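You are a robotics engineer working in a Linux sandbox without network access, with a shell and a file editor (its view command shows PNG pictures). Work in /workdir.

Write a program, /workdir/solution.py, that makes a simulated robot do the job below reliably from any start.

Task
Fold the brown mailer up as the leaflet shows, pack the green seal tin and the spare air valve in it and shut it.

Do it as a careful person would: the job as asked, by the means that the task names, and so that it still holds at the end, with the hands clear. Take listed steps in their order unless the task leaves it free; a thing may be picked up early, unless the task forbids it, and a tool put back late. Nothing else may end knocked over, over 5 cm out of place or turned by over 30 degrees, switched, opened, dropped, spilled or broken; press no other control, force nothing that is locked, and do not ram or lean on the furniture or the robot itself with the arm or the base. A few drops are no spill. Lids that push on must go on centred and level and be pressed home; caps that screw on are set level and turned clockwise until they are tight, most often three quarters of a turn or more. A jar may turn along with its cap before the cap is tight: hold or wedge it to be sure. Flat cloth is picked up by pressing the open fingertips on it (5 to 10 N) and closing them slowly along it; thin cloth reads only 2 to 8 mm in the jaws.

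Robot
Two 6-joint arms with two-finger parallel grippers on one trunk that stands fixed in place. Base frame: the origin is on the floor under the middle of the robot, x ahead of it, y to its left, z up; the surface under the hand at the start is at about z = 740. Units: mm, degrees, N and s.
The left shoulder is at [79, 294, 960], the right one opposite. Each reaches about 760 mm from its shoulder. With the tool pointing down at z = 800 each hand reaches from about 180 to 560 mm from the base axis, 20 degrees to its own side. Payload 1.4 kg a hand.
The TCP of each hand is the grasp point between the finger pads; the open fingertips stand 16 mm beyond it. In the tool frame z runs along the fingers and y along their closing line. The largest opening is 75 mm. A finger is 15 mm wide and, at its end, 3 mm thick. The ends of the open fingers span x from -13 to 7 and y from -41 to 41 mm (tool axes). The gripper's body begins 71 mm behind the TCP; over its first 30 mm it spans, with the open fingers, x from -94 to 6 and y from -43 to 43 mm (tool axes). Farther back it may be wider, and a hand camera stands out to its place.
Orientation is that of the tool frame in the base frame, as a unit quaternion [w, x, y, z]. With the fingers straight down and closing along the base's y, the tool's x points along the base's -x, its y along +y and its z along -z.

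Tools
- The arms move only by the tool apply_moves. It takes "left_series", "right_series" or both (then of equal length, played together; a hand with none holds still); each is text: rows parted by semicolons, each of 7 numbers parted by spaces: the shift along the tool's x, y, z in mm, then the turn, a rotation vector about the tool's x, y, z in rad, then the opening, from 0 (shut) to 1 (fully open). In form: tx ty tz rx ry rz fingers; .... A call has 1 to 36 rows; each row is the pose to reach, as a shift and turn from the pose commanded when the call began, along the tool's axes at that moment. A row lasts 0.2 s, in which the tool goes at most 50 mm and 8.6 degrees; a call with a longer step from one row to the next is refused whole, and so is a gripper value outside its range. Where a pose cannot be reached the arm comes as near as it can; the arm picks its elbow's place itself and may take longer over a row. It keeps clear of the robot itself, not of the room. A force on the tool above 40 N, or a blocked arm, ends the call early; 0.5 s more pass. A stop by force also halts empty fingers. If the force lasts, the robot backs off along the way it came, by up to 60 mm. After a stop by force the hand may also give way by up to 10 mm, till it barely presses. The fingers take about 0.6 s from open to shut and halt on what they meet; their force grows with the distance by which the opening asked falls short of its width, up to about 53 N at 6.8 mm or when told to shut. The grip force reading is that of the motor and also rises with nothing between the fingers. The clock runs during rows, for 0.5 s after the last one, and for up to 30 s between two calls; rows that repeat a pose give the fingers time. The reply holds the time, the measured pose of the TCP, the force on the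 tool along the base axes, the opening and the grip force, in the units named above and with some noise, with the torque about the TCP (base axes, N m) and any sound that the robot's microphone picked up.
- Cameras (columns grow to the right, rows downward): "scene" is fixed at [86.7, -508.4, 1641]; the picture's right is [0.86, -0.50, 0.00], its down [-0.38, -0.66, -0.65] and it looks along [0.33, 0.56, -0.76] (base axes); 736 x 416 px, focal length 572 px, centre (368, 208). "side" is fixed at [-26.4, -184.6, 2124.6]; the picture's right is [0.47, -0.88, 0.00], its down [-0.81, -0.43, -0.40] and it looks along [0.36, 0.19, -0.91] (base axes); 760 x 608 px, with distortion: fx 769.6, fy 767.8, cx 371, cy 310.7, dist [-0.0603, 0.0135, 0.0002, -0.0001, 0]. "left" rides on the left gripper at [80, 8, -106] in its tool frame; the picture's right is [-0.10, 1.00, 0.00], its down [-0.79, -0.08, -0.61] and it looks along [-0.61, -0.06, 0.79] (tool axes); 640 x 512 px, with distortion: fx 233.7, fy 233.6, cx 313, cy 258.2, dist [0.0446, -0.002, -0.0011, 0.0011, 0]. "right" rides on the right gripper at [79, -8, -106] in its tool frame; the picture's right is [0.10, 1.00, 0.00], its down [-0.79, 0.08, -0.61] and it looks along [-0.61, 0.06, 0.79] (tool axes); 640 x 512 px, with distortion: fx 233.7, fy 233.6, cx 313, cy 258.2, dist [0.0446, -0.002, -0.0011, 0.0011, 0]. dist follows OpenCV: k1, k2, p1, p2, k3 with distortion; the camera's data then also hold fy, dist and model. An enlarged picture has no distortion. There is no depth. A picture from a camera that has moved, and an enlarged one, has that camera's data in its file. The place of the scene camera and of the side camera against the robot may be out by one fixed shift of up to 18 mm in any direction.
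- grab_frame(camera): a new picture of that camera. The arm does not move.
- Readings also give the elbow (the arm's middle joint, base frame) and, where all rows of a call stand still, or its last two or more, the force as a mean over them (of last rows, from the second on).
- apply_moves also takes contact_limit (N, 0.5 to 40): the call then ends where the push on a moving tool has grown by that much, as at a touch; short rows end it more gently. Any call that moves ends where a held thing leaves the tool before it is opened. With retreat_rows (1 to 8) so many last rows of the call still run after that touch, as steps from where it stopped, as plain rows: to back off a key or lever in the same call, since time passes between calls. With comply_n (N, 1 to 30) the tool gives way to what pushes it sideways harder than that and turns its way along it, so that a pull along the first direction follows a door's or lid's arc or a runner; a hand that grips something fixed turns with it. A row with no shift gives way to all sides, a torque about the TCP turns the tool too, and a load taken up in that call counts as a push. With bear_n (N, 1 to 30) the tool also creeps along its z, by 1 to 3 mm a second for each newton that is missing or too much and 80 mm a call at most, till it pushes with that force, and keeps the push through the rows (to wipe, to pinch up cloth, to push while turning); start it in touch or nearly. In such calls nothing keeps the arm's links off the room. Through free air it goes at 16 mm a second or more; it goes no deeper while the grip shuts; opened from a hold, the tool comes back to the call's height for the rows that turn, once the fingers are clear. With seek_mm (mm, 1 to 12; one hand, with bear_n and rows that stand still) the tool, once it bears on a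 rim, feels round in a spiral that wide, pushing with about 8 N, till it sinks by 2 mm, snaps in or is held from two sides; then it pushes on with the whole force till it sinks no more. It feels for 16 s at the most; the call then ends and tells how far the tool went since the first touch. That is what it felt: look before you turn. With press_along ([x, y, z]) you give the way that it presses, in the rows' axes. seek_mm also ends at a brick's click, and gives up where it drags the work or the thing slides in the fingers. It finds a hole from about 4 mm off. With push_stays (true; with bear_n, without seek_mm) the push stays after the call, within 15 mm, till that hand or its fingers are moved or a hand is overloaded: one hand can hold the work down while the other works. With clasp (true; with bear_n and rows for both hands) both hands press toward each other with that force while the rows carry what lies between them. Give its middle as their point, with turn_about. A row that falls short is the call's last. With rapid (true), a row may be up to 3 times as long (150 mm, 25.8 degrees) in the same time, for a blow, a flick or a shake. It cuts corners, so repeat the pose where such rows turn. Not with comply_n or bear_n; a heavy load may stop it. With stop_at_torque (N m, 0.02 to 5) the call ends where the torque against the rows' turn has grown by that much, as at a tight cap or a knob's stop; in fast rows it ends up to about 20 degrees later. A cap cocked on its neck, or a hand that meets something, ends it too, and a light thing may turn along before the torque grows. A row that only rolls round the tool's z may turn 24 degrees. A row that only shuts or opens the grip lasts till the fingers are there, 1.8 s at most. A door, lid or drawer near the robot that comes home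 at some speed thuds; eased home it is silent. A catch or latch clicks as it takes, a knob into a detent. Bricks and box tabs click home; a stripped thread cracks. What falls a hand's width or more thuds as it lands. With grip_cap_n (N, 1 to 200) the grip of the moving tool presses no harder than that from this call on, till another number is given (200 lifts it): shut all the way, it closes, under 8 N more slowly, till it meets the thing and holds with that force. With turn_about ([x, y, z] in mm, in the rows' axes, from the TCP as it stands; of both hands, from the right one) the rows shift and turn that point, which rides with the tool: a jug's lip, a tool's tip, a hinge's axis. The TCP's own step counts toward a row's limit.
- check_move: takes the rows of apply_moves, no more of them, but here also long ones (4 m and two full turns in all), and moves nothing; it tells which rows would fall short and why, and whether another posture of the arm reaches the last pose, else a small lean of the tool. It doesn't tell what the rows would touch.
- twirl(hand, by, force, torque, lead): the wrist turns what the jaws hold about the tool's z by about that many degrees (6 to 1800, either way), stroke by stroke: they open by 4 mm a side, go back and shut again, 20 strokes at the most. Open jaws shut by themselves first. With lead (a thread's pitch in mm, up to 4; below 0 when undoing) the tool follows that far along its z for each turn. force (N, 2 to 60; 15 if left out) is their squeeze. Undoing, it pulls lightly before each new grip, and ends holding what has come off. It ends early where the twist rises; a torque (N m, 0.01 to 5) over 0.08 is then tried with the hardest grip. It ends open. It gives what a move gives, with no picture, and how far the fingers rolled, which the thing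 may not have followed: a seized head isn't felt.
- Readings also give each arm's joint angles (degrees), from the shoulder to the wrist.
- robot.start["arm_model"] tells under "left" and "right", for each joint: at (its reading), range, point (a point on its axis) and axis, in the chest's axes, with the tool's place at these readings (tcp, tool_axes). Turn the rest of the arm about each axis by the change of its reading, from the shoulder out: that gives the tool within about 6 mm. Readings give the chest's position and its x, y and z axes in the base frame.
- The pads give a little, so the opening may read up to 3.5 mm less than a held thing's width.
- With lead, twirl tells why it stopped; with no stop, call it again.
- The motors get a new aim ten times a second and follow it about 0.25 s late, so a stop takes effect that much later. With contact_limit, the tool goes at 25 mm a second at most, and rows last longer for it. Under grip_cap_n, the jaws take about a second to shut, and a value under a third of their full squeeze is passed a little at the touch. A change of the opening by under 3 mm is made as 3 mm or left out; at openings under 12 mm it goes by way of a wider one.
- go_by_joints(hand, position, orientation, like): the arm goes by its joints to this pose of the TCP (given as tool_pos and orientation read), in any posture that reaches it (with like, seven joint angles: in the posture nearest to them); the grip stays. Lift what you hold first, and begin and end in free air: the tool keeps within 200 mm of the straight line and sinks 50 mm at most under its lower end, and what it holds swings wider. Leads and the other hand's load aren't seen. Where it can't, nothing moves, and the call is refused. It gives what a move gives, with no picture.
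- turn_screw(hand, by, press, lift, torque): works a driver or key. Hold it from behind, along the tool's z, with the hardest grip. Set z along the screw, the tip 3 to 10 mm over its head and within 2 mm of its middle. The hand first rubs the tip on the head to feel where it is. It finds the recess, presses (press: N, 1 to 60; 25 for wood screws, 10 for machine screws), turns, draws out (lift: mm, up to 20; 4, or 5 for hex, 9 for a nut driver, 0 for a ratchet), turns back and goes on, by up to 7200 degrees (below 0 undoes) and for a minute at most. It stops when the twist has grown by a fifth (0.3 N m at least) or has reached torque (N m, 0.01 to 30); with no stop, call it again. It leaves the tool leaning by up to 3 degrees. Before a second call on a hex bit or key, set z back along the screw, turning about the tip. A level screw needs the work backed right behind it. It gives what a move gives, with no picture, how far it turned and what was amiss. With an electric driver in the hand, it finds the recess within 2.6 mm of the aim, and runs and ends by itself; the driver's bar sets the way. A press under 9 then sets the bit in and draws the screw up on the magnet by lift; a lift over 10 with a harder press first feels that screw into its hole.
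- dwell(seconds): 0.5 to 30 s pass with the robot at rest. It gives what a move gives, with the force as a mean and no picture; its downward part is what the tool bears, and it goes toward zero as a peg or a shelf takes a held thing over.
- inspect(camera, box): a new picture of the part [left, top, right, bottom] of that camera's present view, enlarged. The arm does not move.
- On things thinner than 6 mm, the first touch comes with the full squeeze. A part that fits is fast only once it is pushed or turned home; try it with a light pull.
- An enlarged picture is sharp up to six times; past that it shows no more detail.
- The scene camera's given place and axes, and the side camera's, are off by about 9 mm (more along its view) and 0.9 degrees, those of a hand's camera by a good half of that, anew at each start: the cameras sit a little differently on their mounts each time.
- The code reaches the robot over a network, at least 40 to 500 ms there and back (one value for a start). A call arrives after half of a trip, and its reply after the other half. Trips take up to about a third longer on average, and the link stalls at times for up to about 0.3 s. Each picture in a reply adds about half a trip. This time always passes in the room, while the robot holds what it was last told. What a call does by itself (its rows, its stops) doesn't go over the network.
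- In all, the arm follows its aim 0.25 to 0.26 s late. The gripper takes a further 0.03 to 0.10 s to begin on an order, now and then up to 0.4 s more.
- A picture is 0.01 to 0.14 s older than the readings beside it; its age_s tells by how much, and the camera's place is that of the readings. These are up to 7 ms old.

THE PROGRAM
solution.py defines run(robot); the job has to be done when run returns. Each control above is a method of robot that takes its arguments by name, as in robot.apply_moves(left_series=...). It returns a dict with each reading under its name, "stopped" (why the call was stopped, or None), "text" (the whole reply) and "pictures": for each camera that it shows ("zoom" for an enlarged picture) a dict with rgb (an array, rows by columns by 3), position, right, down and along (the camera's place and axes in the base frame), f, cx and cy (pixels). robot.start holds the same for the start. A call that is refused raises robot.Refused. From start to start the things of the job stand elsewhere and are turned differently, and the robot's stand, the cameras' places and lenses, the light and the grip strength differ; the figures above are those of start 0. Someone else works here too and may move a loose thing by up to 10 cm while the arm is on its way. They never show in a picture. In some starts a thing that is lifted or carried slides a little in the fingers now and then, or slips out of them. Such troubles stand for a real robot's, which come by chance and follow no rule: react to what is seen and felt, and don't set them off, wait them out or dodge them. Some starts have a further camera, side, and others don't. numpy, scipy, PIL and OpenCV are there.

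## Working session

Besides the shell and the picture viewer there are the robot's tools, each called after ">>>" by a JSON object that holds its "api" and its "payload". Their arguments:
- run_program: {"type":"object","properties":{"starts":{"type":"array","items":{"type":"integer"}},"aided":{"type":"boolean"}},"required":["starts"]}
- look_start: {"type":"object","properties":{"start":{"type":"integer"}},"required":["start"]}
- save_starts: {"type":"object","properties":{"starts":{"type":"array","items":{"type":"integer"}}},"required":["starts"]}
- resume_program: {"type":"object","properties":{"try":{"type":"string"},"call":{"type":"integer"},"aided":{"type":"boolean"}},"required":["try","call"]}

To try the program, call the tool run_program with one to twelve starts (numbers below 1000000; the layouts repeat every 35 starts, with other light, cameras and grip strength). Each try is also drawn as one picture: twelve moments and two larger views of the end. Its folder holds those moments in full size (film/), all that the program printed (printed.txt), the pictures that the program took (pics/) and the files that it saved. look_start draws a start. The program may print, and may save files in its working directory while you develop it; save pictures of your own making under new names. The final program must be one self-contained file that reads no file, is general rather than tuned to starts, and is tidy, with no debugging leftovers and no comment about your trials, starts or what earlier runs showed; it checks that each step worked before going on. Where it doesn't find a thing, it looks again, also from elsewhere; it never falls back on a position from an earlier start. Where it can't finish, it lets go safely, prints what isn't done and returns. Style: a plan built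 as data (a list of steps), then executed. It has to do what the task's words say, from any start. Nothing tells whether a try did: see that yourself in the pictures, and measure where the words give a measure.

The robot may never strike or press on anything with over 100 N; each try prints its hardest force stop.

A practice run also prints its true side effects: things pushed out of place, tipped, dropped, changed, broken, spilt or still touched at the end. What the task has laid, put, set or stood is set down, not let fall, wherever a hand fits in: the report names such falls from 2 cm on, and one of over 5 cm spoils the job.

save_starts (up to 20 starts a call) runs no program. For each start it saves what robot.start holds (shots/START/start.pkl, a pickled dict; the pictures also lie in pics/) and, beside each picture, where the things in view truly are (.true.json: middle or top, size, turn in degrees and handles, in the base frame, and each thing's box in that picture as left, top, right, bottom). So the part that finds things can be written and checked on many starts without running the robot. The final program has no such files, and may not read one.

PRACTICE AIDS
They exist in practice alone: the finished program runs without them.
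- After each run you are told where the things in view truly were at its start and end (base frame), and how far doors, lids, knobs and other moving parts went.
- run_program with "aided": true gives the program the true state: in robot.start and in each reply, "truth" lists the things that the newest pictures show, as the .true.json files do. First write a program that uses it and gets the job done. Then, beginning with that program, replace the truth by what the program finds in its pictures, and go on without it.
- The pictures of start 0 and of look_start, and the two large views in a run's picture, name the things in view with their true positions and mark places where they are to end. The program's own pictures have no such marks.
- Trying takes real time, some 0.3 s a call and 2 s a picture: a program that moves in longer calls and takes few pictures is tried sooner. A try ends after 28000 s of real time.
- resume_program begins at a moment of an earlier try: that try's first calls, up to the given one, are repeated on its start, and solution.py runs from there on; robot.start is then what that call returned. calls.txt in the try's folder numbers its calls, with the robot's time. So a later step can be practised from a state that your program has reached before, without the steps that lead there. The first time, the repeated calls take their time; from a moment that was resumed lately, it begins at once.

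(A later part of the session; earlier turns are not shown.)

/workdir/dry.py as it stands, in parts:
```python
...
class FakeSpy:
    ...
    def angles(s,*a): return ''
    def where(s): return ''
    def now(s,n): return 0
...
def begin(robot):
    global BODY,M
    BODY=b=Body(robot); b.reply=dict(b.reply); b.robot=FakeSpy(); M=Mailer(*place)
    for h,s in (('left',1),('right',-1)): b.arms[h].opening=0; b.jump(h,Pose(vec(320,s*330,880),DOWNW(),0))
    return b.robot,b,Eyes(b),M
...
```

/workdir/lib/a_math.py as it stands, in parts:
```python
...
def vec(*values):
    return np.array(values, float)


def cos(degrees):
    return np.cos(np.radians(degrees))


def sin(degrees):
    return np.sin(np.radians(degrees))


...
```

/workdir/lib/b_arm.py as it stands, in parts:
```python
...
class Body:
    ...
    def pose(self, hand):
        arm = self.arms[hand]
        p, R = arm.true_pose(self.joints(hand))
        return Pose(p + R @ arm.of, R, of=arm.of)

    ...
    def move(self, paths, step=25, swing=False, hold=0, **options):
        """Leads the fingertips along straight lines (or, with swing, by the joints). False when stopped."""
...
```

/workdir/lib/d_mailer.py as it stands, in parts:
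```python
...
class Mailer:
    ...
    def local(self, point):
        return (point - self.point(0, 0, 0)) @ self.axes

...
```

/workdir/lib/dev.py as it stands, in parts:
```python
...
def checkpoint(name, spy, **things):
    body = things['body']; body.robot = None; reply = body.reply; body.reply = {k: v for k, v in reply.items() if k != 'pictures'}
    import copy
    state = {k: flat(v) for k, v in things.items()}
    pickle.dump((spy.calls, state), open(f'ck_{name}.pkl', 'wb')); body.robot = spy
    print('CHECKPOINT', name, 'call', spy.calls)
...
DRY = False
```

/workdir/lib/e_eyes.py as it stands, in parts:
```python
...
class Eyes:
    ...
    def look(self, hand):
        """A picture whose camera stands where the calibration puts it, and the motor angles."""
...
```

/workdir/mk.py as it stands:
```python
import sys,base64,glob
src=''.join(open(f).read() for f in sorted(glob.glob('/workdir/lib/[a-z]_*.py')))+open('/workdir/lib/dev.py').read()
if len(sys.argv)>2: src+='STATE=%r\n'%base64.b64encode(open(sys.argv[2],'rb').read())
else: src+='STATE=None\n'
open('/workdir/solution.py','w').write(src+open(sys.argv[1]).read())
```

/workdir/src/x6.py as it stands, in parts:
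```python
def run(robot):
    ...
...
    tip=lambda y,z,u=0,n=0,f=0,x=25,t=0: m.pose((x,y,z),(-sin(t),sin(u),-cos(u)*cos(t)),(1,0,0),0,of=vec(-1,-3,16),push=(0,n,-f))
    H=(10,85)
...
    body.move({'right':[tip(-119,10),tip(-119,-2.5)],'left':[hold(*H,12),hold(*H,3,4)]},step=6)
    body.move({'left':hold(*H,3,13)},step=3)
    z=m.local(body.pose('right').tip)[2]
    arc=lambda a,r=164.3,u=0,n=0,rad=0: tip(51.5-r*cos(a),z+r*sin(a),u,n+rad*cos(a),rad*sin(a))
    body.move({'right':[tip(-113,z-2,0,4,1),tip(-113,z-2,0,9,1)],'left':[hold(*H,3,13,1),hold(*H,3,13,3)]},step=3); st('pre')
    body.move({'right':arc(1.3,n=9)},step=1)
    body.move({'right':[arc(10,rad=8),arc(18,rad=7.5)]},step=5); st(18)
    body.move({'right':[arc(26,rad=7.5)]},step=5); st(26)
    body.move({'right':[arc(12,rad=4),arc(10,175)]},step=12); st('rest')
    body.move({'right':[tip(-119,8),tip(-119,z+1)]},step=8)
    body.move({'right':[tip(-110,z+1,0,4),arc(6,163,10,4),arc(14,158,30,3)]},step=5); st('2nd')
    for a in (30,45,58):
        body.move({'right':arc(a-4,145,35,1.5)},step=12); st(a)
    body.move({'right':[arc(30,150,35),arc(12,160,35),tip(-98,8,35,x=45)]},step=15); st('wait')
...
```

View /workdir/v/a.png

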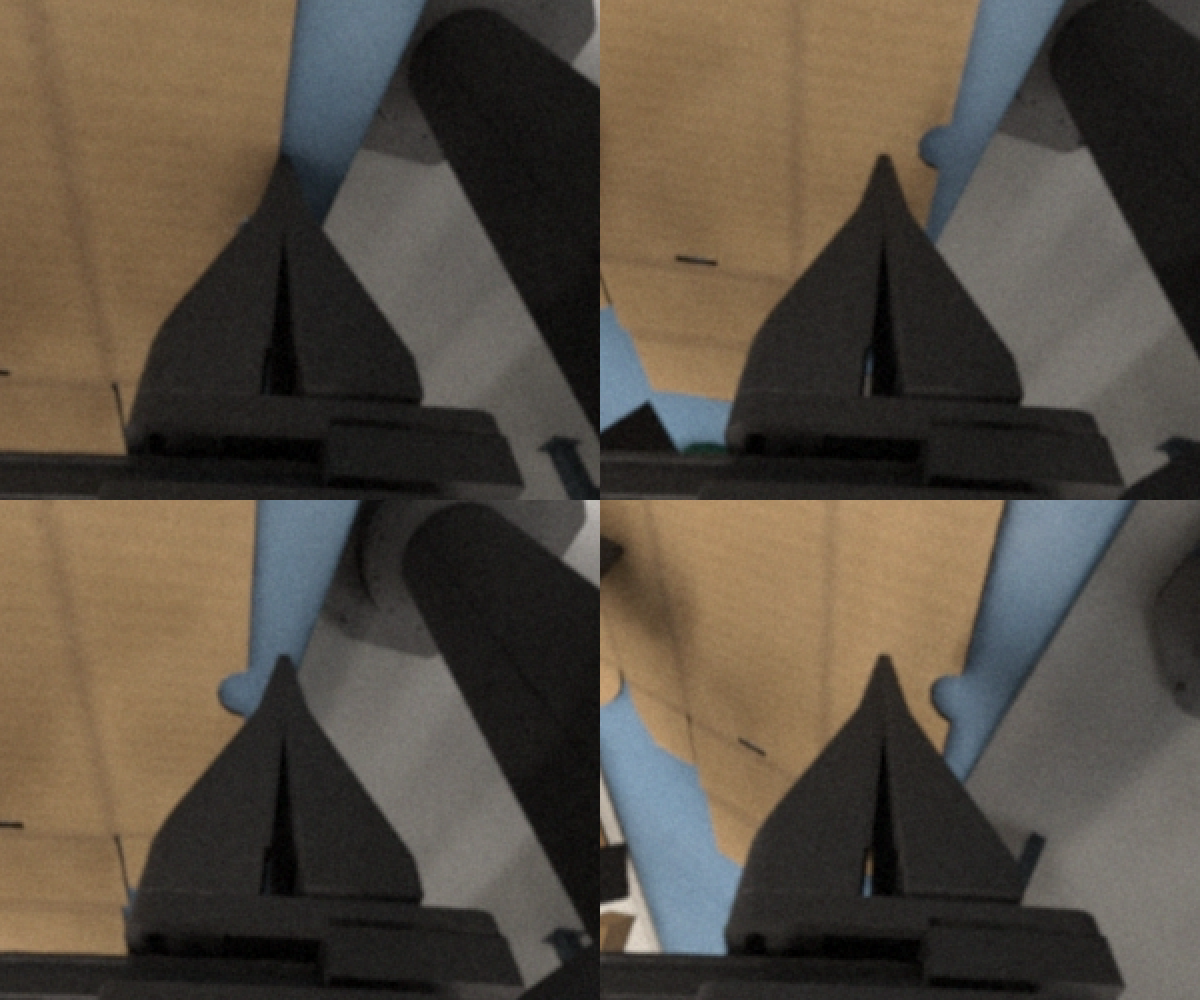

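```bash
cd /workdir; cat src/x2.py src/x5.py; cat runs/034_start17/printed.txt | cut -c1-170 | head -40
```

```text
def run(robot):
    spy, body, eyes, m = begin(robot)
    def st(tag):
        eyes.look('right'); print(tag, m.local(body.pose('right').tip), np.round(body.reply['right_wrist_force']), spy.now('front'), spy.where())
    hold=lambda z,f=0,n=0: m.pose((10,40,z),(sin(38),0,-cos(38)),(-.9,-1,0),0,push=(0,-n,-f))
    tip=lambda y,z,n=0,f=0,t=0,u=0,x=24: m.pose((x,y,z),(-sin(t),sin(u),-cos(t)),(1,-.0,0),0,push=(0,n,-f))
    body.move({'right':tip(-121,60),'left':hold(60)},step=40,swing=True)
    body.move({'left':[hold(12),hold(2,4)]},step=6)
    body.move({'left':hold(2,19)},step=3)
    for H in (5,9,13,17):
        body.move({'right':[tip(-121,10),tip(-121,-3)],'left':hold(2,19)},step=6)
        z=m.local(body.pose('right').tip)[2]
        body.move({'right':[tip(-115.5,z-3,4,2),tip(-115.5,z-3,H,3)],'left':[hold(2,19,2),hold(2,19,H*.6)]},step=3); st(f'H{H} z{z:.1f}')
        body.move({'right':tip(-115.5,z-1,H,0)},step=1)
        arc=lambda a,n,t=0: tip(-51.5-61.3*cos(a)-2.7,z+61.3*sin(a),n,0,t,0)
        for a in (2,4,6,8,10,12,14,17,20,24,28,34,40):
            last=m.local(body.pose('right').tip),np.round(body.reply['right_wrist_force'])
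            body.move({'right':arc(a,H)},step=1.5)
            if m.local(body.pose('right').tip)[1]-last[0][1]>10: print('  slipped after',*last); break
            if a in (6,14,20,28,40): st(f'   {a}')
        body.move({'right':[arc(a,0),tip(-121,25)],'left':[hold(2,19)]*2},step=8); st('   rest')
        if spy.now('front')>2: break
def run(robot):
    spy, body, eyes, m = begin(robot)
    def st(tag,h='left'):
        eyes.look(h); print(tag, m.local(body.pose('right').tip), np.round(body.reply['right_wrist_force']), spy.angles('back','lid','flap','right back ear','front'), spy.where())
    hold=lambda z,f=0,n=0,y=-35: m.pose((15,y,z),(-.15,sin(48),-cos(48)),(1,0,0),0,push=(0,n,-f))
    tip=lambda y,z,t=0,push=(0,0,0): m.pose((15,y,z),(-np.interp(t,[0,55],[0.22*(y<200),0.35 if y<200 else .6]),-sin(t),-cos(t)),(1,0,0),0,push=push)
    body.move({'right':tip(279,60),'left':hold(60)},step=40,swing=True)
    body.move({'right':[tip(279,10),tip(279,-2.5)],'left':[hold(12),hold(3,4)]},step=6)
    body.move({'left':hold(3,12)},step=3)
    z=m.local(body.pose('right').tip)[2]
    body.move({'right':[tip(271,z-2,0,(0,-4,-1)),tip(271,z-2,0,(0,-9,-1))],'left':[hold(3,12,2),hold(3,12,4)]},step=3); st('pre')
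    arc=lambda a,n: m.pose((15,51.5+217*cos(a)-0.15*a,z+217*sin(a)),(0,sin(1.2*a),-cos(1.2*a)),(1,0,0),0,of=vec(-1,3,16),push=(0,-n*cos(a),-n*sin(a)+1))
    body.move({'right':arc(1,9)},step=1)
    for a,n in ((10,8),(18,7),(24,7),(30,7),(36,7)):
        body.move({'right':arc(a,n)},step=6); st(a)
    body.move({'right':[arc(a,5) for a in (28,20)]+[tip(295,75)]},step=15); st('rest')
    body.move({'right':[tip(290,15,40),tip(280,1,40)]},step=20)
    sw=lambda a,r,t,f=0: tip(51.5+r*cos(a)+4*sin(a),1.5+r*sin(a)-4*cos(a),t,(0,-f*sin(a),f*cos(a)))
    body.move({'right':[tip(250,1,40,(0,-2,0))]},step=10); st('under')
    for a,r,t in ((12,200,50),(25,195,55),(45,190,55),(65,175,55),(90,150,55),(110,130,45),(130,100,35)):
        m.angles['back']=a
        body.move({'right':[sw(a,r,t,1)]},step=15); st(f's{a}')
    body.move({'left':[hold(10),hold(40,y=-130),hold(120,y=-260)]},step=25); st('left gone')
    for a,r,t,f in ((145,70,15,3),(160,50,0,5),(170,45,0,8),(178,45,0,12),(178,45,0,20)):
        m.angles['back']=a
        body.move({'right':[sw(a,r,t,f)]},step=8); st(f's{a}')
    m.angles['back']=90
    body.move({'right':[sw(150,55,10),sw(120,70,35),sw(90,80,55),sw(60,100,55)]},step=15); st('released')
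pre [ 16.9 271.9  -2.4] [-5. -9. 10.] back=0 lid=-0 flap=-0 RBE=0 front=0 [478.0, 32.0, 741.0] -171.0
10 [ 15.7 261.1  35.9] [ 1. -6. -2.] back=5 lid=6 flap=3 RBE=0 front=0 [478.0, 32.0, 741.0] -171.0
18 [ 15.5 253.2  66. ] [-10. -10.   1.] back=9 lid=11 flap=5 RBE=0 front=0 [478.0, 32.0, 741.0] -171.0
24 [ 15.5 245.2  85.4] [-10. -10.   1.] back=12 lid=14 flap=6 RBE=0 front=0 [478.0, 32.0, 741.0] -171.0
   LIMIT right joint 4 [ 23.4  74.5  20.4  96.2 -33.3  23.4]
   SHORT 45 right hand out of reach, approached as far as the arm can: row 4 (row 4: joint 4 at its end (1 is at the shoulder); short by 6.0 mm and 2.0 degrees)
30 [ 15.2 237.5  99.2] [ -9. -10.   1.] back=12 lid=19 flap=7 RBE=0 front=0 [478.0, 32.0, 741.0] -171.0
   LIMIT right joint 4 [ 26.8  78.2  13.  105.7 -39.3  29.5]
   SHORT 47 right hand out of reach, approached as far as the arm can: row 3 (row 3: joint 4 at its end (1 is at the shoulder); short by 6.0 mm and 2.0 degrees)
36 [ 24.  219.5  93.7] [11.  6. -2.] back=0 lid=3 flap=0 RBE=0 front=1 [478.0, 32.0, 741.0] -171.0
   LIMIT right joint 4 [ 24.6  71.6  26.3  94.9 -35.4  25.3]
rest [  8.7 300.4  54.2] [-11.  -0.   0.] back=0 lid=3 flap=0 RBE=0 front=1 [478.0, 31.0, 741.0] -171.0
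   STOP 51 stopped in row 9 (right hand): the force on the tool passed its limit at 42 N (the readings are from after the
under [ 15.  257.4   2.2] [  1. -12.   9.] back=-0 lid=4 flap=0 RBE=0 front=1 [477.0, 38.0, 741.0] -171.0
s12 [ 17.7 249.5  32.5] [ 6. -4. -4.] back=4 lid=8 flap=0 RBE=0 front=1 [477.0, 45.0, 742.0] -172.0
s25 [ 16.6 233.4  73.9] [ 6. -4. -3.] back=10 lid=15 flap=3 RBE=0 front=1 [476.0, 47.0, 742.0] -171.0
s45 [  9.5 191.  127.8] [-6.  0.  1.] back=20 lid=21 flap=5 RBE=0 front=3 [477.0, 49.0, 744.0] -170.0
s65 [ 17.1 128.  151.7] [ 8. -2. -2.] back=40 lid=21 flap=3 RBE=0 front=3 [477.0, 50.0, 745.0] -170.0
s90 [ 19.1  56.  142. ] [ 1. -1.  3.] back=52 lid=18 flap=2 RBE=0 front=1 [471.0, 101.0, 742.0] -171.0
s110 [ 16.6   5.9 124.3] [-7. -3.  4.] back=25 lid=76 flap=1 RBE=0 front=1 [468.0, 117.0, 741.0] -169.0
s130 [ 16.4 -12.4  75.6] [-7. -5.  4.] back=20 lid=107 flap=1 RBE=0 front=1 [468.0, 117.0, 741.0] -169.0
left gone [ 16.4 -10.7  73.7] [-6. -3.  4.] back=20 lid=106 flap=1 RBE=0 front=1 [468.0, 117.0, 741.0] -169.0
s145 [ 14.3 -11.1  41.3] [-6. -6.  9.] back=20 lid=137 flap=1 RBE=0 front=1 [469.0, 114.0, 759.0] -169.0
s160 [16.5 -9.2 28.2] [-3. -2. 28.] back=19 lid=142 flap=1 RBE=0 front=1 [469.0, 114.0, 759.0] -169.0
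s170 [15.9 -1.2 17.5] [-6. -4. 37.] back=19 lid=144 flap=1 RBE=0 front=1 [469.0, 114.0, 759.0] -169.0
   STOP 76 stopped in row 1 (right hand): the force on the tool passed its limit at 45 N (the readings are from after the
s178 [11.9 -5.1 28.5] [ 2.  1. 15.] back=19 lid=144 flap=1 RBE=0 front=1 [469.0, 114.0, 759.0] -169.0
   STOP 78 stopped in row 4 (right hand): the force on the tool passed its limit at 46 N (the readings are from after the
s178 [12.2 -6.1 28.1] [ 2.  1. 16.] back=19 lid=145 flap=1 RBE=1 front=1 [469.0, 114.0, 759.0] -169.0
released [ 16.7 107.5  75.3] [ 0.  0. -4.] back=19 lid=86 flap=1 RBE=1 front=1 [467.0, 121.0, 747.0] -171.0
```

```bash
cd /workdir; cat > src/x7.py <<'E'
def run(robot):
    spy, body, eyes, m = begin(robot)
    hold=lambda x,y,z,f=0,n=0,t=20: m.pose((x,y,z),(sin(t),0.22,-cos(t)),(-.5,-1,0),0,push=(0,-n,-f))
    tip=lambda y,z,u=0,n=0,f=0,x=25,t=0: m.pose((x,y,z),(-sin(t),sin(u),-cos(u)*cos(t)),(1,0,0),0,of=vec(-1,-3,16),push=(0,n,-f))
    H=(10,85)
    body.move({'right':tip(-119,60),'left':hold(*H,40)},step=40,swing=True)
    body.move({'left':[hold(*H,12),hold(*H,3,4)]},step=6)
    body.move({'left':hold(*H,3,13,2)},step=3)
    for u,n,f,sp in ((0,9,4,1),(0,9,4,6),(0,6,4,3),(8,9,4,1),(8,9,4,6),(8,6,4,3),(15,9,4,3),(15,6,2,3),(-7,9,4,3)):
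        body.move({'right':[tip(-119,10,u),tip(-119,-2.5,u,0,2)]},step=6)
        z=m.local(body.pose('right').tip)[2]; a0=m.local(body.pose('right').tip); f0=body.reply['right_wrist_force']
        arc=lambda a,r=164.3,n=0,rad=0: tip(51.5-r*cos(a),z+r*sin(a),u,n+rad*cos(a),rad*sin(a))
        body.move({'right':[tip(-113,z-2,u,4,f),tip(-113,z-2,u,n,f)]},step=3); a1=m.local(body.pose('right').tip); f1=body.reply['right_wrist_force']
        spy.inspect(camera='right',box=[270,190,370,270])
        body.move({'right':arc(3,n=n)},step=sp)
        eyes.look('right'); out=f"{m.local(body.pose('right').tip)[1:]} {spy.angles('back','front')}"
        if spy.now('back')>1:
            body.move({'right':[arc(10,rad=n)]},step=5); eyes.look('right'); out+=' | '+spy.angles('back','front')
        print((u,n,f,sp),a0[1:],round(f0[2]),a1[1:],np.round(f1),out,spy.where())
        body.move({'right':[arc(6,175),tip(-122,20)]},step=12)
        eyes.look('right'); t=spy.truth['brown mailer']
E
python3 mk.py src/x7.py runs/027_start5/ck_cal.pkl; python3 dry.py 429 -55 -80 2>&1 | tail -5
```

```text
    ~~~~~~~~^^^^^^^^
  File "solution.py", line 665, in run
    eyes.look('right'); t=spy.truth['brown mailer']
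                          ~~~~~~~~~^^^^^^^^^^^^^^^^
KeyError: 'brown mailer'
```

>>> {"api": "resume_program", "payload": {"try": "027_start5", "call": 32, "aided": true}}

```text
start 5: the program ran to its end; ended at 142 s after 80 calls; force stops 0; side effects: parcel back is still touched; picture: runs/036_start5/film.png
truly, at the start (base frame, mm): brown mailer middle [429.0, -55.0, 741.0], turned -80.0 degrees; green seal tin middle [387.0, 261.0, 748.0], turned 145.0 degrees; brown mailer inside top [433.0, -54.0, 743.0], turned -80.0 degrees; spare air valve middle [538.0, -284.0, 749.0], turned 16.0 degrees; brown mailer left front ear middle [330.0, 41.0, 741.0], turned to -0.0 degrees (shut 90.0, open 0.0); brown mailer left wall top middle [401.0, 100.0, 741.0], turned to -0.0 degrees (shut 90.0, open 0.0); brown mailer left outer wall middle [407.0, 67.0, 741.0], turned to -0.0 degrees (shut 90.0, open 0.0); brown mailer left inner wall middle [395.0, 133.0, 741.0], turned to -0.0 degrees (shut 90.0, open 0.0); brown mailer front wall middle [348.0, -69.0, 741.0], turned to 0.0 degrees (shut 90.0, open 0.0); brown mailer left back ear middle [488.0, 70.0, 741.0], turned to 0.0 degrees (shut 90.0, open 0.0); brown mailer back wall middle [510.0, -41.0, 741.0], turned to -0.0 degrees (shut 90.0, open 0.0); brown mailer right front ear middle [369.0, -180.0, 741.0], turned to -0.0 degrees (shut 90.0, open 0.0); brown mailer right outer wall middle [451.0, -177.0, 741.0], turned to -0.0 degrees (shut 90.0, open 0.0); brown mailer left lid wing middle [570.0, 76.0, 741.0], turned to 0.0 degrees (shut 90.0, open 0.0); brown mailer right inner wall middle [463.0, -243.0, 741.0], turned to -0.0 degrees (shut 90.0, open 0.0); brown mailer right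 wall top middle [457.0, -210.0, 741.0], turned to -0.0 degrees (shut 90.0, open 0.0)
truly, at the end (base frame, mm): brown mailer middle [432.0, -55.0, 742.0], turned -80.0 degrees; green seal tin middle [387.0, 261.0, 748.0], turned 145.0 degrees; brown mailer inside top [436.0, -54.0, 743.0], turned -80.0 degrees; spare air valve middle [538.0, -284.0, 749.0], turned 16.0 degrees; brown mailer back wall middle [513.0, -41.0, 741.0], turned to 0.0 degrees (shut 90.0, open 0.0); brown mailer front wall middle [351.0, -69.0, 742.0], turned to 0.7 degrees (shut 90.0, open 0.0); brown mailer lid middle [592.0, -28.0, 741.0], turned to 0.0 degrees (shut 90.0, open 0.0); brown mailer right front ear middle [371.0, -179.0, 742.0], turned to -0.0 degrees (shut 90.0, open 0.0); brown mailer right back ear middle [530.0, -152.0, 742.0], turned to 0.1 degrees (shut 90.0, open 0.0); brown mailer left back ear middle [493.0, 70.0, 742.0], turned to 0.2 degrees (shut 90.0, open 0.0); brown mailer right lid wing middle [610.0, -130.0, 742.0], turned to 0.1 degrees (shut 90.0, open 0.0); brown mailer left lid wing middle [575.0, 75.0, 742.0], turned to 0.1 degrees (shut 90.0, open 0.0); brown mailer right outer wall middle [453.0, -177.0, 742.0], turned to 0.5 degrees (shut 90.0, open 0.0); brown mailer left outer wall middle [411.0, 67.0, 742.0], turned to 0.5 degrees (shut 90.0, open 0.0); brown mailer left front ear middle [334.0, 42.0, 742.0], turned to -0.0 degrees (shut 90.0, open 0.0); brown mailer tuck flap middle [668.0, -15.0, 742.0], turned to -0.0 degrees (shut 90.0, open 0.0)
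truly, parts that move: brown mailer left front ear turns from 90 (shut) to 0 (open) degrees: -0 at the start, -0 to -0 on the way, -0 at the end; brown mailer left wall top turns from 90 (shut) to 0 (open) degrees: -0 at the start, -0 to -0 on the way, -0 at the end; brown mailer left outer wall turns from 90 (shut) to 0 (open) degrees: -0 at the start, -0 to 1.7 on the way, 0.5 at the end; brown mailer left inner wall turns from 90 (shut) to 0 (open) degrees: -0 at the start, -0 to -0 on the way, -0 at the end; brown mailer front wall turns from 90 (shut) to 0 (open) degrees: 0 at the start, -0.1 to 3.8 on the way, 0.7 at the end; brown mailer left back ear turns from 90 (shut) to 0 (open) degrees: 0 at the start, 0 to 0.2 on the way, 0.2 at the end; brown mailer back wall turns from 90 (shut) to 0 (open) degrees: -0 at the start, -0 to 9.1 on the way, 0 at the end; brown mailer right front ear turns from 90 (shut) to 0 (open) degrees: -0 at the start, -0 to -0 on the way, -0 at the end
(0, 9, 4, 1) [-122.4   -0.5] 19 [-119.1    0.2] [-13.  -5.  10.] [-106.8   12.1] back=3 front=1 | back=9 front=4 [430.0, -55.0, 749.0] -80.0
(0, 9, 4, 6) [-122.7   -0.8] 19 [-109.5    0.9] [-6.  0.  7.] [-106.7   12.2] back=3 front=2 | back=9 front=4 [430.0, -55.0, 750.0] -80.0
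(0, 6, 4, 3) [-122.    -0.6] 18 [-119.5    0.2] [-9. -2. 12.] [-107.4   11.3] back=3 front=1 | back=9 front=3 [430.0, -55.0, 749.0] -80.0
(8, 9, 4, 1) [-123.5    0.2] 24 [-120.5    1.3] [-10.  -2.  13.] [-105.2   13.5] back=3 front=1 | back=9 front=4 [431.0, -55.0, 749.0] -80.0
(8, 9, 4, 6) [-122.8    0. ] 24 [-119.7    1.3] [-14.  -4.  17.] [-104.9   13. ] back=3 front=1 | back=-0 front=1 [431.0, -55.0, 742.0] -80.0
(8, 6, 4, 3) [-122.5    0.3] 23 [-120.2    1. ] [-12.  -2.  17.] [-105.6   11.9] back=3 front=1 | back=-0 front=1 [432.0, -55.0, 742.0] -80.0
(15, 9, 4, 3) [-125.5   -0.3] 30 [-122.1    1.8] [-20.  -2.  27.] [-83.1  20.8] back=0 front=-0 [432.0, -55.0, 742.0] -80.0
(15, 6, 2, 3) [-123.5    0.6] 30 [-120.9    1.8] [-16.  -3.  18.] [-91.9  18.1] back=0 front=-0 [432.0, -55.0, 742.0] -80.0
   SHORT 109 right hand out of reach, approached as far as the arm can: row 5 (row 5: the arm would meet the other arm; short by 3.0 mm and 0.0 degrees)
(-7, 9, 4, 3) [-119.2   -0.7] 15 [-114.9    0.1] [-12.  -6.   9.] [-104.4   10.3] back=3 front=1 | back=8 front=4 [432.0, -55.0, 748.0] -80.0
```

```bash
cd /workdir; python3 - <<'E'
s=open('src/x6.py').read()
s=s.replace("[tip(-113,z-2,0,4,1),tip(-113,z-2,0,9,1)]","[tip(-113,z-2,0,4,4),tip(-113,z-2,0,8,4)]").replace("arc(1.3,n=9)},step=1)","arc(3,n=8)},step=3)")
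open('src/x6.py','w').write(s)
E
python3 mk.py src/x6.py runs/027_start5/ck_cal.pkl
```

```text
(no output)
```

>>> {"api": "resume_program", "payload": {"try": "027_start5", "call": 32, "aided": true}}

```text
start 5: the program ran to its end; ended at 119 s after 51 calls; force stops 0; side effects: parcel is still touched; picture: runs/037_start5/film.png
truly, at the start (base frame, mm): brown mailer middle [429.0, -55.0, 741.0], turned -80.0 degrees; green seal tin middle [387.0, 261.0, 748.0], turned 145.0 degrees; brown mailer inside top [433.0, -54.0, 743.0], turned -80.0 degrees; spare air valve middle [538.0, -284.0, 749.0], turned 16.0 degrees; brown mailer left front ear middle [330.0, 41.0, 741.0], turned to -0.0 degrees (shut 90.0, open 0.0); brown mailer left wall top middle [401.0, 100.0, 741.0], turned to -0.0 degrees (shut 90.0, open 0.0); brown mailer left outer wall middle [407.0, 67.0, 741.0], turned to -0.0 degrees (shut 90.0, open 0.0); brown mailer left inner wall middle [395.0, 133.0, 741.0], turned to -0.0 degrees (shut 90.0, open 0.0); brown mailer front wall middle [348.0, -69.0, 741.0], turned to 0.0 degrees (shut 90.0, open 0.0); brown mailer left back ear middle [488.0, 70.0, 741.0], turned to 0.0 degrees (shut 90.0, open 0.0); brown mailer back wall middle [510.0, -41.0, 741.0], turned to -0.0 degrees (shut 90.0, open 0.0); brown mailer right front ear middle [369.0, -180.0, 741.0], turned to -0.0 degrees (shut 90.0, open 0.0); brown mailer right outer wall middle [451.0, -177.0, 741.0], turned to -0.0 degrees (shut 90.0, open 0.0); brown mailer left lid wing middle [570.0, 76.0, 741.0], turned to 0.0 degrees (shut 90.0, open 0.0); brown mailer right inner wall middle [463.0, -243.0, 741.0], turned to -0.0 degrees (shut 90.0,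 open 0.0); brown mailer right wall top middle [457.0, -210.0, 741.0], turned to -0.0 degrees (shut 90.0, open 0.0)
truly, at the end (base frame, mm): brown mailer middle [432.0, -55.0, 741.0], turned -80.0 degrees; green seal tin middle [387.0, 261.0, 748.0], turned 145.0 degrees; brown mailer inside top [436.0, -54.0, 743.0], turned -80.0 degrees; spare air valve middle [538.0, -284.0, 749.0], turned 16.0 degrees; brown mailer front wall middle [352.0, -70.0, 742.0], turned to 0.0 degrees (shut 90.0, open 0.0); brown mailer right front ear middle [374.0, -180.0, 742.0], turned to 0.0 degrees (shut 90.0, open 0.0); brown mailer left outer wall middle [410.0, 67.0, 742.0], turned to 0.5 degrees (shut 90.0, open 0.0); brown mailer back wall middle [513.0, -40.0, 741.0], turned to -0.0 degrees (shut 90.0, open 0.0); brown mailer left front ear middle [333.0, 41.0, 742.0], turned to 0.0 degrees (shut 90.0, open 0.0); brown mailer left back ear middle [491.0, 70.0, 742.0], turned to 0.0 degrees (shut 90.0, open 0.0); brown mailer left wall top middle [404.0, 100.0, 742.0], turned to -0.0 degrees (shut 90.0, open 0.0); brown mailer right outer wall middle [455.0, -177.0, 742.0], turned to 0.5 degrees (shut 90.0, open 0.0); brown mailer right wall top middle [461.0, -210.0, 742.0], turned to -0.0 degrees (shut 90.0, open 0.0); brown mailer left inner wall middle [398.0, 133.0, 742.0], turned to -0.0 degrees (shut 90.0, open 0.0); brown mailer right inner wall middle [467.0, -243.0, 742.0], turned to -0.0 degrees (shut 90.0, open 0.0); brown mailer lid middle [592.0, -25.0, 742.0], turned to 0.0 degrees (shut 90.0, open 0.0)
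truly, parts that move: brown mailer left front ear turns from 90 (shut) to 0 (open) degrees: -0 at the start, -0 to -0 on the way, 0 at the end; brown mailer left wall top turns from 90 (shut) to 0 (open) degrees: -0 at the start, -0 to -0 on the way, -0 at the end; brown mailer left outer wall turns from 90 (shut) to 0 (open) degrees: -0 at the start, -0 to 0.6 on the way, 0.5 at the end; brown mailer left inner wall turns from 90 (shut) to 0 (open) degrees: -0 at the start, -0 to -0 on the way, -0 at the end; brown mailer front wall turns from 90 (shut) to 0 (open) degrees: 0 at the start, -0.1 to 1.7 on the way, 0 at the end; brown mailer left back ear turns from 90 (shut) to 0 (open) degrees: 0 at the start, 0 to 0 on the way, 0 at the end; brown mailer back wall turns from 90 (shut) to 0 (open) degrees: -0 at the start, -0 to 3.2 on the way, -0 at the end; brown mailer right front ear turns from 90 (shut) to 0 (open) degrees: -0 at the start, -0 to -0 on the way, 0 at the end
pre [  23.1 -108.7    1.2] [-6. -3.  1.] 27 back=-0 lid=0 front=0 RFE=-0 LFE=-0 [429.0, -55.0, 742.0] -80.0
18 [ 16.2 -82.4  53.6] [-1.  2. -4.] 27 back=0 lid=0 front=-0 RFE=-0 LFE=-0 [429.0, -55.0, 742.0] -80.0
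26 [ 14.8 -73.   72.9] [-0.  1. -4.] 27 back=0 lid=0 front=-0 RFE=-0 LFE=-0 [429.0, -55.0, 742.0] -80.0
rest [  23.4 -119.1   29.4] [ 5.  3. -2.] 26 back=0 lid=0 front=-0 RFE=-0 LFE=-0 [429.0, -55.0, 742.0] -80.0
2nd [ 22.3 -97.2  40.6] [ 2.  3. -3.] 27 back=-0 lid=0 front=1 RFE=-0 LFE=-0 [429.0, -55.0, 742.0] -80.0
30 [ 21.3 -73.4  68.2] [ 2.  4. -2.] 27 back=-0 lid=0 front=1 RFE=-0 LFE=-0 [429.0, -55.0, 742.0] -80.0
45 [ 22.7 -51.4  99.7] [-0.  1. -5.] 28 back=-0 lid=0 front=1 RFE=-0 LFE=-0 [429.0, -55.0, 742.0] -80.0
58 [ 23.1 -29.6 119.8] [-5. -4.  0.] 28 back=-0 lid=0 front=1 RFE=-0 LFE=-0? [429.0, -55.0, 742.0] -80.0
wait [  48.6 -104.5    6.2] [-11.  -0.  17.] 28 back=0 lid=0 front=-0 RFE=0 LFE=-0? [429.0, -55.0, 742.0] -80.0
off [  48.  -100.3    6.9] [-4. -1.  6.] -3 back=-0 lid=0 front=-0 RFE=0 LFE=0 [432.0, -54.0, 742.0] -80.0
pressed [ 47.9 -99.9   6.9] [-3. -1.  6.] 28 back=0 lid=0 front=0 RFE=0 LFE=0 [432.0, -54.0, 741.0] -80.0
s25 [ 42.1 -83.8  26.4] [ 0.  2. -5.] 29 back=0 lid=0 front=0 RFE=0 LFE=0 [432.0, -54.0, 741.0] -80.0
s45 [ 44.  -69.6  44.5] [ 2.  3. -4.] 28 back=0 lid=0 front=0 RFE=0 LFE=0 [432.0, -54.0, 741.0] -80.0
s70 [ 41.9 -40.9  53.3] [-4. -2.  2.] 28 back=0 lid=0? front=0 RFE=0 LFE=0 [432.0, -54.0, 741.0] -80.0
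s90 [ 43.7 -30.1  49. ] [-5. -1.  1.] 29 back=0 lid=0? front=0 RFE=0 LFE=0 [432.0, -54.0, 741.0] -80.0
a135 [ 47.1 -13.5  33.5] [-6. -1.  1.] 28 back=0 lid=0? front=0 RFE=0 LFE=0 [432.0, -54.0, 741.0] -80.0
   rel [ 46.3 -77.4  40.4] [ 5.  0. -3.] 28 back=0 lid=0 front=0 RFE=0 LFE=0 [432.0, -55.0, 741.0] -80.0
a160 [46.  -8.1 14.9] [-6. -1.  1.] 28 back=0 lid=0? front=0 RFE=0 LFE=0 [432.0, -55.0, 741.0] -80.0
   rel [ 46.  -78.3  39. ] [ 5.  1. -2.] 28 back=0 lid=0 front=0 RFE=0 LFE=0 [432.0, -55.0, 741.0] -80.0
a178 [ 44.2 -12.5   5.6] [-6. -4. 14.] 29 back=-0 lid=0? front=0 RFE=0 LFE=0 [432.0, -55.0, 741.0] -80.0
   rel [ 46.8 -79.1  39.9] [ 5.  1. -3.] 28 back=-0 lid=0 front=0 RFE=0 LFE=0 [432.0, -55.0, 741.0] -80.0
a179 [ 45.6 -19.4   1.1] [-1. -6. 29.] 28 back=-0 lid=0? front=0 RFE=0 LFE=0 [432.0, -55.0, 741.0] -80.0
   rel [ 46.1 -79.9  40.6] [ 4.  0. -2.] 28 back=-0 lid=0 front=0 RFE=0 LFE=0 [432.0, -55.0, 741.0] -80.0
```

```bash
cd /workdir; cat > src/x6.py <<'E'
def run(robot):
    spy, body, eyes, m = begin(robot)
    def st(tag,h='right'):
        eyes.look(h); print(tag, m.local(body.pose('right').tip), np.round(body.reply['right_wrist_force']), round(body.reply['left_wrist_force'][2]), spy.angles('back','lid','front','right front ear','left front ear'), spy.where())
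    hold=lambda x,y,z,f=0,n=0,t=20: m.pose((x,y,z),(sin(t),0.22,-cos(t)),(-.5,-1,0),0,push=(0,-n,-f))
    tip=lambda y,z,u=0,n=0,f=0,x=25,t=0: m.pose((x,y,z),(-sin(t),sin(u),-cos(u)*cos(t)),(1,0,0),0,of=vec(-1,-3,16),push=(0,n,-f))
    H=(10,85)
    body.move({'right':tip(-119,60),'left':hold(*H,40)},step=40,swing=True)
    body.move({'left':[hold(*H,12),hold(*H,3,4)]},step=6)
    body.move({'left':hold(*H,3,13,2)},step=3)
    for k in range(4):
        body.move({'right':[tip(-118,10,-3),tip(-118,-2,-3,0,2)]},step=6)
        z=m.local(body.pose('right').tip)[2]
        arc=lambda a,r=164.3,u=-3,n=0,rad=0: tip(51.5-r*cos(a),z+r*sin(a),u,n+rad*cos(a),rad*sin(a))
        body.move({'right':[tip(-113,z-2,-3,3,4),tip(-113,z-3,-3,8,6)]},step=3); st('pre')
        body.move({'right':[arc(2,n=8)]},step=3)
        body.move({'right':[arc(10,rad=8),arc(18,rad=7.5)]},step=5); st(18)
        if m.local(body.pose('right').tip)[1]<-93 or DRY: break
        body.move({'right':[arc(10,175)]},step=12)
    body.move({'right':[arc(24,rad=7.5)]},step=5); st(24)
    body.move({'right':[arc(12,rad=4),arc(10,175)]},step=12); st('rest')
    if not DRY and spy.now('back')<1.5: return
    body.move({'right':[tip(-119,8),tip(-119,z+1.5)]},step=8)
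    body.move({'right':[tip(-110,z+1.5,0,4),arc(6,163,10,4),arc(14,158,30,3)]},step=5); st('2nd')
    for a in (30,45,58):
        body.move({'right':arc(a-4,145,35,1.5)},step=12); st(a)
    body.move({'right':[arc(30,150,35),arc(12,160,35),tip(-98,10,35,x=45)]},step=15); st('wait')
    m.angles['back']=24
    body.move({'left':[hold(*H,25),hold(-30,5,50,t=33)]},step=15); st('off')
    body.move({'left':[hold(-30,10,12,t=33),hold(-30,10,3,4,t=33),hold(-30,10,3,13,t=33)]},step=5); st('pressed')
    if not DRY and spy.now('front')<3: return
    sw=lambda a,r,u,t,f: tip(-51.5-r*cos(a)-2*sin(a),1.5+r*sin(a)-2*cos(a),u,f*sin(a),-f*cos(a),45,t)
    for a,r,u,t,f in ((25,45,35,0,3),(45,45,30,10,4),(70,42,15,20,4),(90,42,5,28,4)):
        body.move({'right':sw(a,r,u,t,f)},step=8); st(f's{a}')
    for a in (135,160,178,179):
        body.move({'right':[sw(k,42,5,33,4 if a<179 or k<a else 14) for k in np.linspace(90,a,5)]},step=10); st(f'a{a}')
        body.move({'right':[sw(k,46,5,33,0) for k in np.linspace(a,60,5)]},step=15); st('   rel')
E
python3 mk.py src/x6.py runs/027_start5/ck_cal.pkl;  python3 dry.py 429 -55 -80 2>&1 | tail -5
```

```text
  DRY run 664 hands 16 fore-j5 row 3/4
  DRY run 665 hands 21 fore-j5 row 0/5
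  DRY run 681 hands 24 body-carriage row 0/9
  DRY run 681 hands 24 body-carriage row 1/10
dry time 58.6
```

>>> {"api": "resume_program", "payload": {"try": "027_start5", "call": 32, "aided": true}}

```text
start 5: the program ran to its end; ended at 132 s after 59 calls; force stops 3, the hardest at 45 N; side effects: parcel is still touched; picture: runs/038_start5/film.png
truly, at the start (base frame, mm): brown mailer middle [429.0, -55.0, 741.0], turned -80.0 degrees; green seal tin middle [387.0, 261.0, 748.0], turned 145.0 degrees; brown mailer inside top [433.0, -54.0, 743.0], turned -80.0 degrees; spare air valve middle [538.0, -284.0, 749.0], turned 16.0 degrees; brown mailer left front ear middle [330.0, 41.0, 741.0], turned to -0.0 degrees (shut 90.0, open 0.0); brown mailer left wall top middle [401.0, 100.0, 741.0], turned to -0.0 degrees (shut 90.0, open 0.0); brown mailer left outer wall middle [407.0, 67.0, 741.0], turned to -0.0 degrees (shut 90.0, open 0.0); brown mailer left inner wall middle [395.0, 133.0, 741.0], turned to -0.0 degrees (shut 90.0, open 0.0); brown mailer front wall middle [348.0, -69.0, 741.0], turned to 0.0 degrees (shut 90.0, open 0.0); brown mailer left back ear middle [488.0, 70.0, 741.0], turned to 0.0 degrees (shut 90.0, open 0.0); brown mailer back wall middle [510.0, -41.0, 741.0], turned to -0.0 degrees (shut 90.0, open 0.0); brown mailer right front ear middle [369.0, -180.0, 741.0], turned to -0.0 degrees (shut 90.0, open 0.0); brown mailer right outer wall middle [451.0, -177.0, 741.0], turned to -0.0 degrees (shut 90.0, open 0.0); brown mailer left lid wing middle [570.0, 76.0, 741.0], turned to 0.0 degrees (shut 90.0, open 0.0); brown mailer right inner wall middle [463.0, -243.0, 741.0], turned to -0.0 degrees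 (shut 90.0, open 0.0); brown mailer right wall top middle [457.0, -210.0, 741.0], turned to -0.0 degrees (shut 90.0, open 0.0)
truly, at the end (base frame, mm): brown mailer middle [429.0, -64.0, 741.0], turned -66.0 degrees; green seal tin middle [387.0, 261.0, 748.0], turned 145.0 degrees; brown mailer inside top [433.0, -62.0, 743.0], turned -66.0 degrees; spare air valve middle [538.0, -284.0, 749.0], turned 16.0 degrees; brown mailer back wall middle [504.0, -30.0, 748.0], turned to 11.3 degrees (shut 90.0, open 0.0); brown mailer front wall middle [383.0, -84.0, 772.0], turned to 91.7 degrees (shut 90.0, open 0.0); brown mailer right front ear middle [414.0, -188.0, 771.0], turned to -39.2 degrees (shut 90.0, open 0.0); brown mailer left back ear middle [456.0, 72.0, 747.0], turned to 0.4 degrees (shut 90.0, open 0.0); brown mailer left outer wall middle [379.0, 50.0, 742.0], turned to 0.1 degrees (shut 90.0, open 0.0); brown mailer lid middle [576.0, 2.0, 763.0], turned to -0.3 degrees (shut 90.0, open 0.0); brown mailer left front ear middle [326.0, 8.0, 771.0], turned to -39.2 degrees (shut 90.0, open 0.0); brown mailer left wall top middle [365.0, 81.0, 742.0], turned to -0.0 degrees (shut 90.0, open 0.0); brown mailer right outer wall middle [480.0, -177.0, 742.0], turned to 0.0 degrees (shut 90.0, open 0.0); brown mailer right back ear middle [548.0, -134.0, 747.0], turned to 0.1 degrees (shut 90.0, open 0.0); brown mailer left lid wing middle [533.0, 97.0, 763.0], turned to 0.0 degrees (shut 90.0, open 0.0); brown mailer right wall top middle [493.0, -208.0, 742.0], turned to -0.0 degrees (shut 90.0, open 0.0)
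truly, parts that move: brown mailer left front ear turns from 90 (shut) to 0 (open) degrees: -0 at the start, -74.2 to -0 on the way, -39.2 at the end; brown mailer left wall top turns from 90 (shut) to 0 (open) degrees: -0 at the start, -0 to -0 on the way, -0 at the end; brown mailer left outer wall turns from 90 (shut) to 0 (open) degrees: -0 at the start, -0 to 4.4 on the way, 0.1 at the end; brown mailer left inner wall turns from 90 (shut) to 0 (open) degrees: -0 at the start, -0 to -0 on the way, -0 at the end; brown mailer front wall turns from 90 (shut) to 0 (open) degrees: 0 at the start, -0.1 to 159.1 on the way, 91.7 at the end; brown mailer left back ear turns from 90 (shut) to 0 (open) degrees: 0 at the start, 0 to 0.4 on the way, 0.4 at the end; brown mailer back wall turns from 90 (shut) to 0 (open) degrees: -0 at the start, -0 to 35.4 on the way, 11.3 at the end; brown mailer right front ear turns from 90 (shut) to 0 (open) degrees: -0 at the start, -74.2 to -0 on the way, -39.2 at the end
4 lid=0 front=1 RFE=-0 LFE=-0 [430.0, -55.0, 745.0] -80.0
2nd [  25.  -105.3   29.1] [ 1.  3. -4.] 27 back=10 lid=0 front=2 RFE=-0 LFE=-0 [431.0, -55.0, 751.0] -80.0
30 [ 28.3 -98.9  44.7] [-9.  3. -3.] 28 back=14 lid=0 front=5 RFE=-0 LFE=-0 [432.0, -55.0, 754.0] -80.0
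45 [ 32.6 -82.7  76.4] [-13.  -1.  -1.] 28 back=25 lid=0 front=10 RFE=-0 LFE=-0 [438.0, -56.0, 763.0] -79.0
58 [ 33.2 -51.6  99.9] [-9. -7.  4.] 28 back=35 lid=0 front=26 RFE=-0 LFE=-0 [445.0, -57.0, 771.0] -78.0
wait [  45.8 -105.6    3.2] [-21.   1.  31.] 27 back=13 lid=0 front=10 RFE=-0 LFE=-0 [437.0, -58.0, 753.0] -78.0
   STOP 64 stopped in row 3 (right hand): the force on the tool passed its limit at 45 N (the readings are from after the
off [  45.  -102.2    6.5] [-1. -1.  3.] 4 back=13 lid=0 front=10 RFE=-0 LFE=-0 [433.0, -57.0, 753.0] -78.0
pressed [  45.1 -104.1    5. ] [-2. -1.  4.] 27 back=12 lid=0 front=23 RFE=-0 LFE=-0 [412.0, -53.0, 747.0] -74.0
s25 [  45.8 -101.9   12.8] [-6. -0. -8.] 28 back=12 lid=0 front=27 RFE=-0 LFE=-0 [412.0, -54.0, 747.0] -74.0
s45 [ 52.5 -89.2  29.4] [ 1.  2. -7.] 25 back=13 lid=-0 front=27 RFE=-0 LFE=-0 [420.0, -59.0, 753.0] -71.0
s70 [ 43.8 -63.1  39.8] [-8. -3.  0.] 24 back=12 lid=-0 front=71 RFE=-0 LFE=-1 [419.0, -60.0, 747.0] -71.0
s90 [ 41.8 -56.7  39.9] [-10.  -0.  -1.] 23 back=12 lid=-0 front=84 RFE=-0 LFE=-9 [421.0, -61.0, 746.0] -70.0
a135 [ 43.4 -39.3  27.9] [-9. -2.  9.] 20 back=12 lid=-0 front=120 RFE=-0 LFE=-1 [421.0, -62.0, 741.0] -70.0
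   rel [ 48.1 -85.3  35.3] [ 6.  0. -1.] 20 back=12 lid=-0 front=62 RFE=-0 LFE=-1 [421.0, -62.0, 741.0] -70.0
a160 [ 38.6 -25.3  22.6] [-7. -7. 28.] 19 back=12 lid=-0 front=147 RFE=-24 LFE=-24 [421.0, -62.0, 741.0] -69.0
   rel [ 46.7 -85.   35.4] [ 6.  1. -2.] 20 back=12 lid=-0 front=76 RFE=-15 LFE=-15 [421.0, -62.0, 741.0] -69.0
   STOP 84 stopped in row 11 (right hand): the force on the tool passed its limit at 42 N (the readings are from after th
a178 [ 37.1 -20.1  19.2] [-1. -3.  8.] 7 back=12 lid=-0 front=158 RFE=-70 LFE=-70 [422.0, -62.0, 741.0] -69.0
   rel [ 49.  -82.2  37.2] [ 5.  0. -3.] 5 back=11 lid=-0 front=86 RFE=-36 LFE=-36 [423.0, -63.0, 741.0] -69.0
   STOP 88 stopped in row 11 (right hand): the force on the tool passed its limit at 44 N (the readings are from after th
a179 [ 40.3 -13.4  18. ] [ 4. -2.  9.] 2 back=11 lid=-0 front=158 RFE=-73 LFE=-73 [429.0, -64.0, 741.0] -66.0
   rel [ 49.6 -84.   39.1] [ 6.  0. -3.] 1 back=11 lid=-0 front=92 RFE=-39 LFE=-39 [429.0, -64.0, 741.0] -66.0
```

```bash
cd /workdir; python3 - <<'E'
s=open('src/x6.py').read()
i=s.index("    for a in (135,160,178,179):")
s=s[:i]+'''    checkpoint('s90', spy, body=body, eyes=eyes, mailer=m)
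    for a,wait in ((135,0),(135,0),(135,0),(135,5),(135,20),(135,0),(140,20)):
        body.move({'right':[sw(k,42,5,33,4) for k in np.linspace(90,a,4)]},step=10)
        if wait: spy.dwell(seconds=wait)
        eyes.look('right'); top=spy.angles('front','right front ear')
        body.move({'right':[sw(k,46,5,33,0) for k in np.linspace(a,50,4)]},step=15); eyes.look('right'); print(a,wait,top,'->',spy.now('front'),round(spy.clock))
    spy.dwell(seconds=20); eyes.look('right'); print('later',spy.now('front'))
'''
s=s.replace("tip(-98,10,35,x=45)","tip(-103,17,35,x=45)").replace("st('pre')","pass").replace("step=12); st(a)","step=12)").replace("; st(f's{a}')","")
open('src/x6.py','w').write(s)
E
python3 mk.py src/x6.py runs/027_start5/ck_cal.pkl
```

```text
(no output)
```

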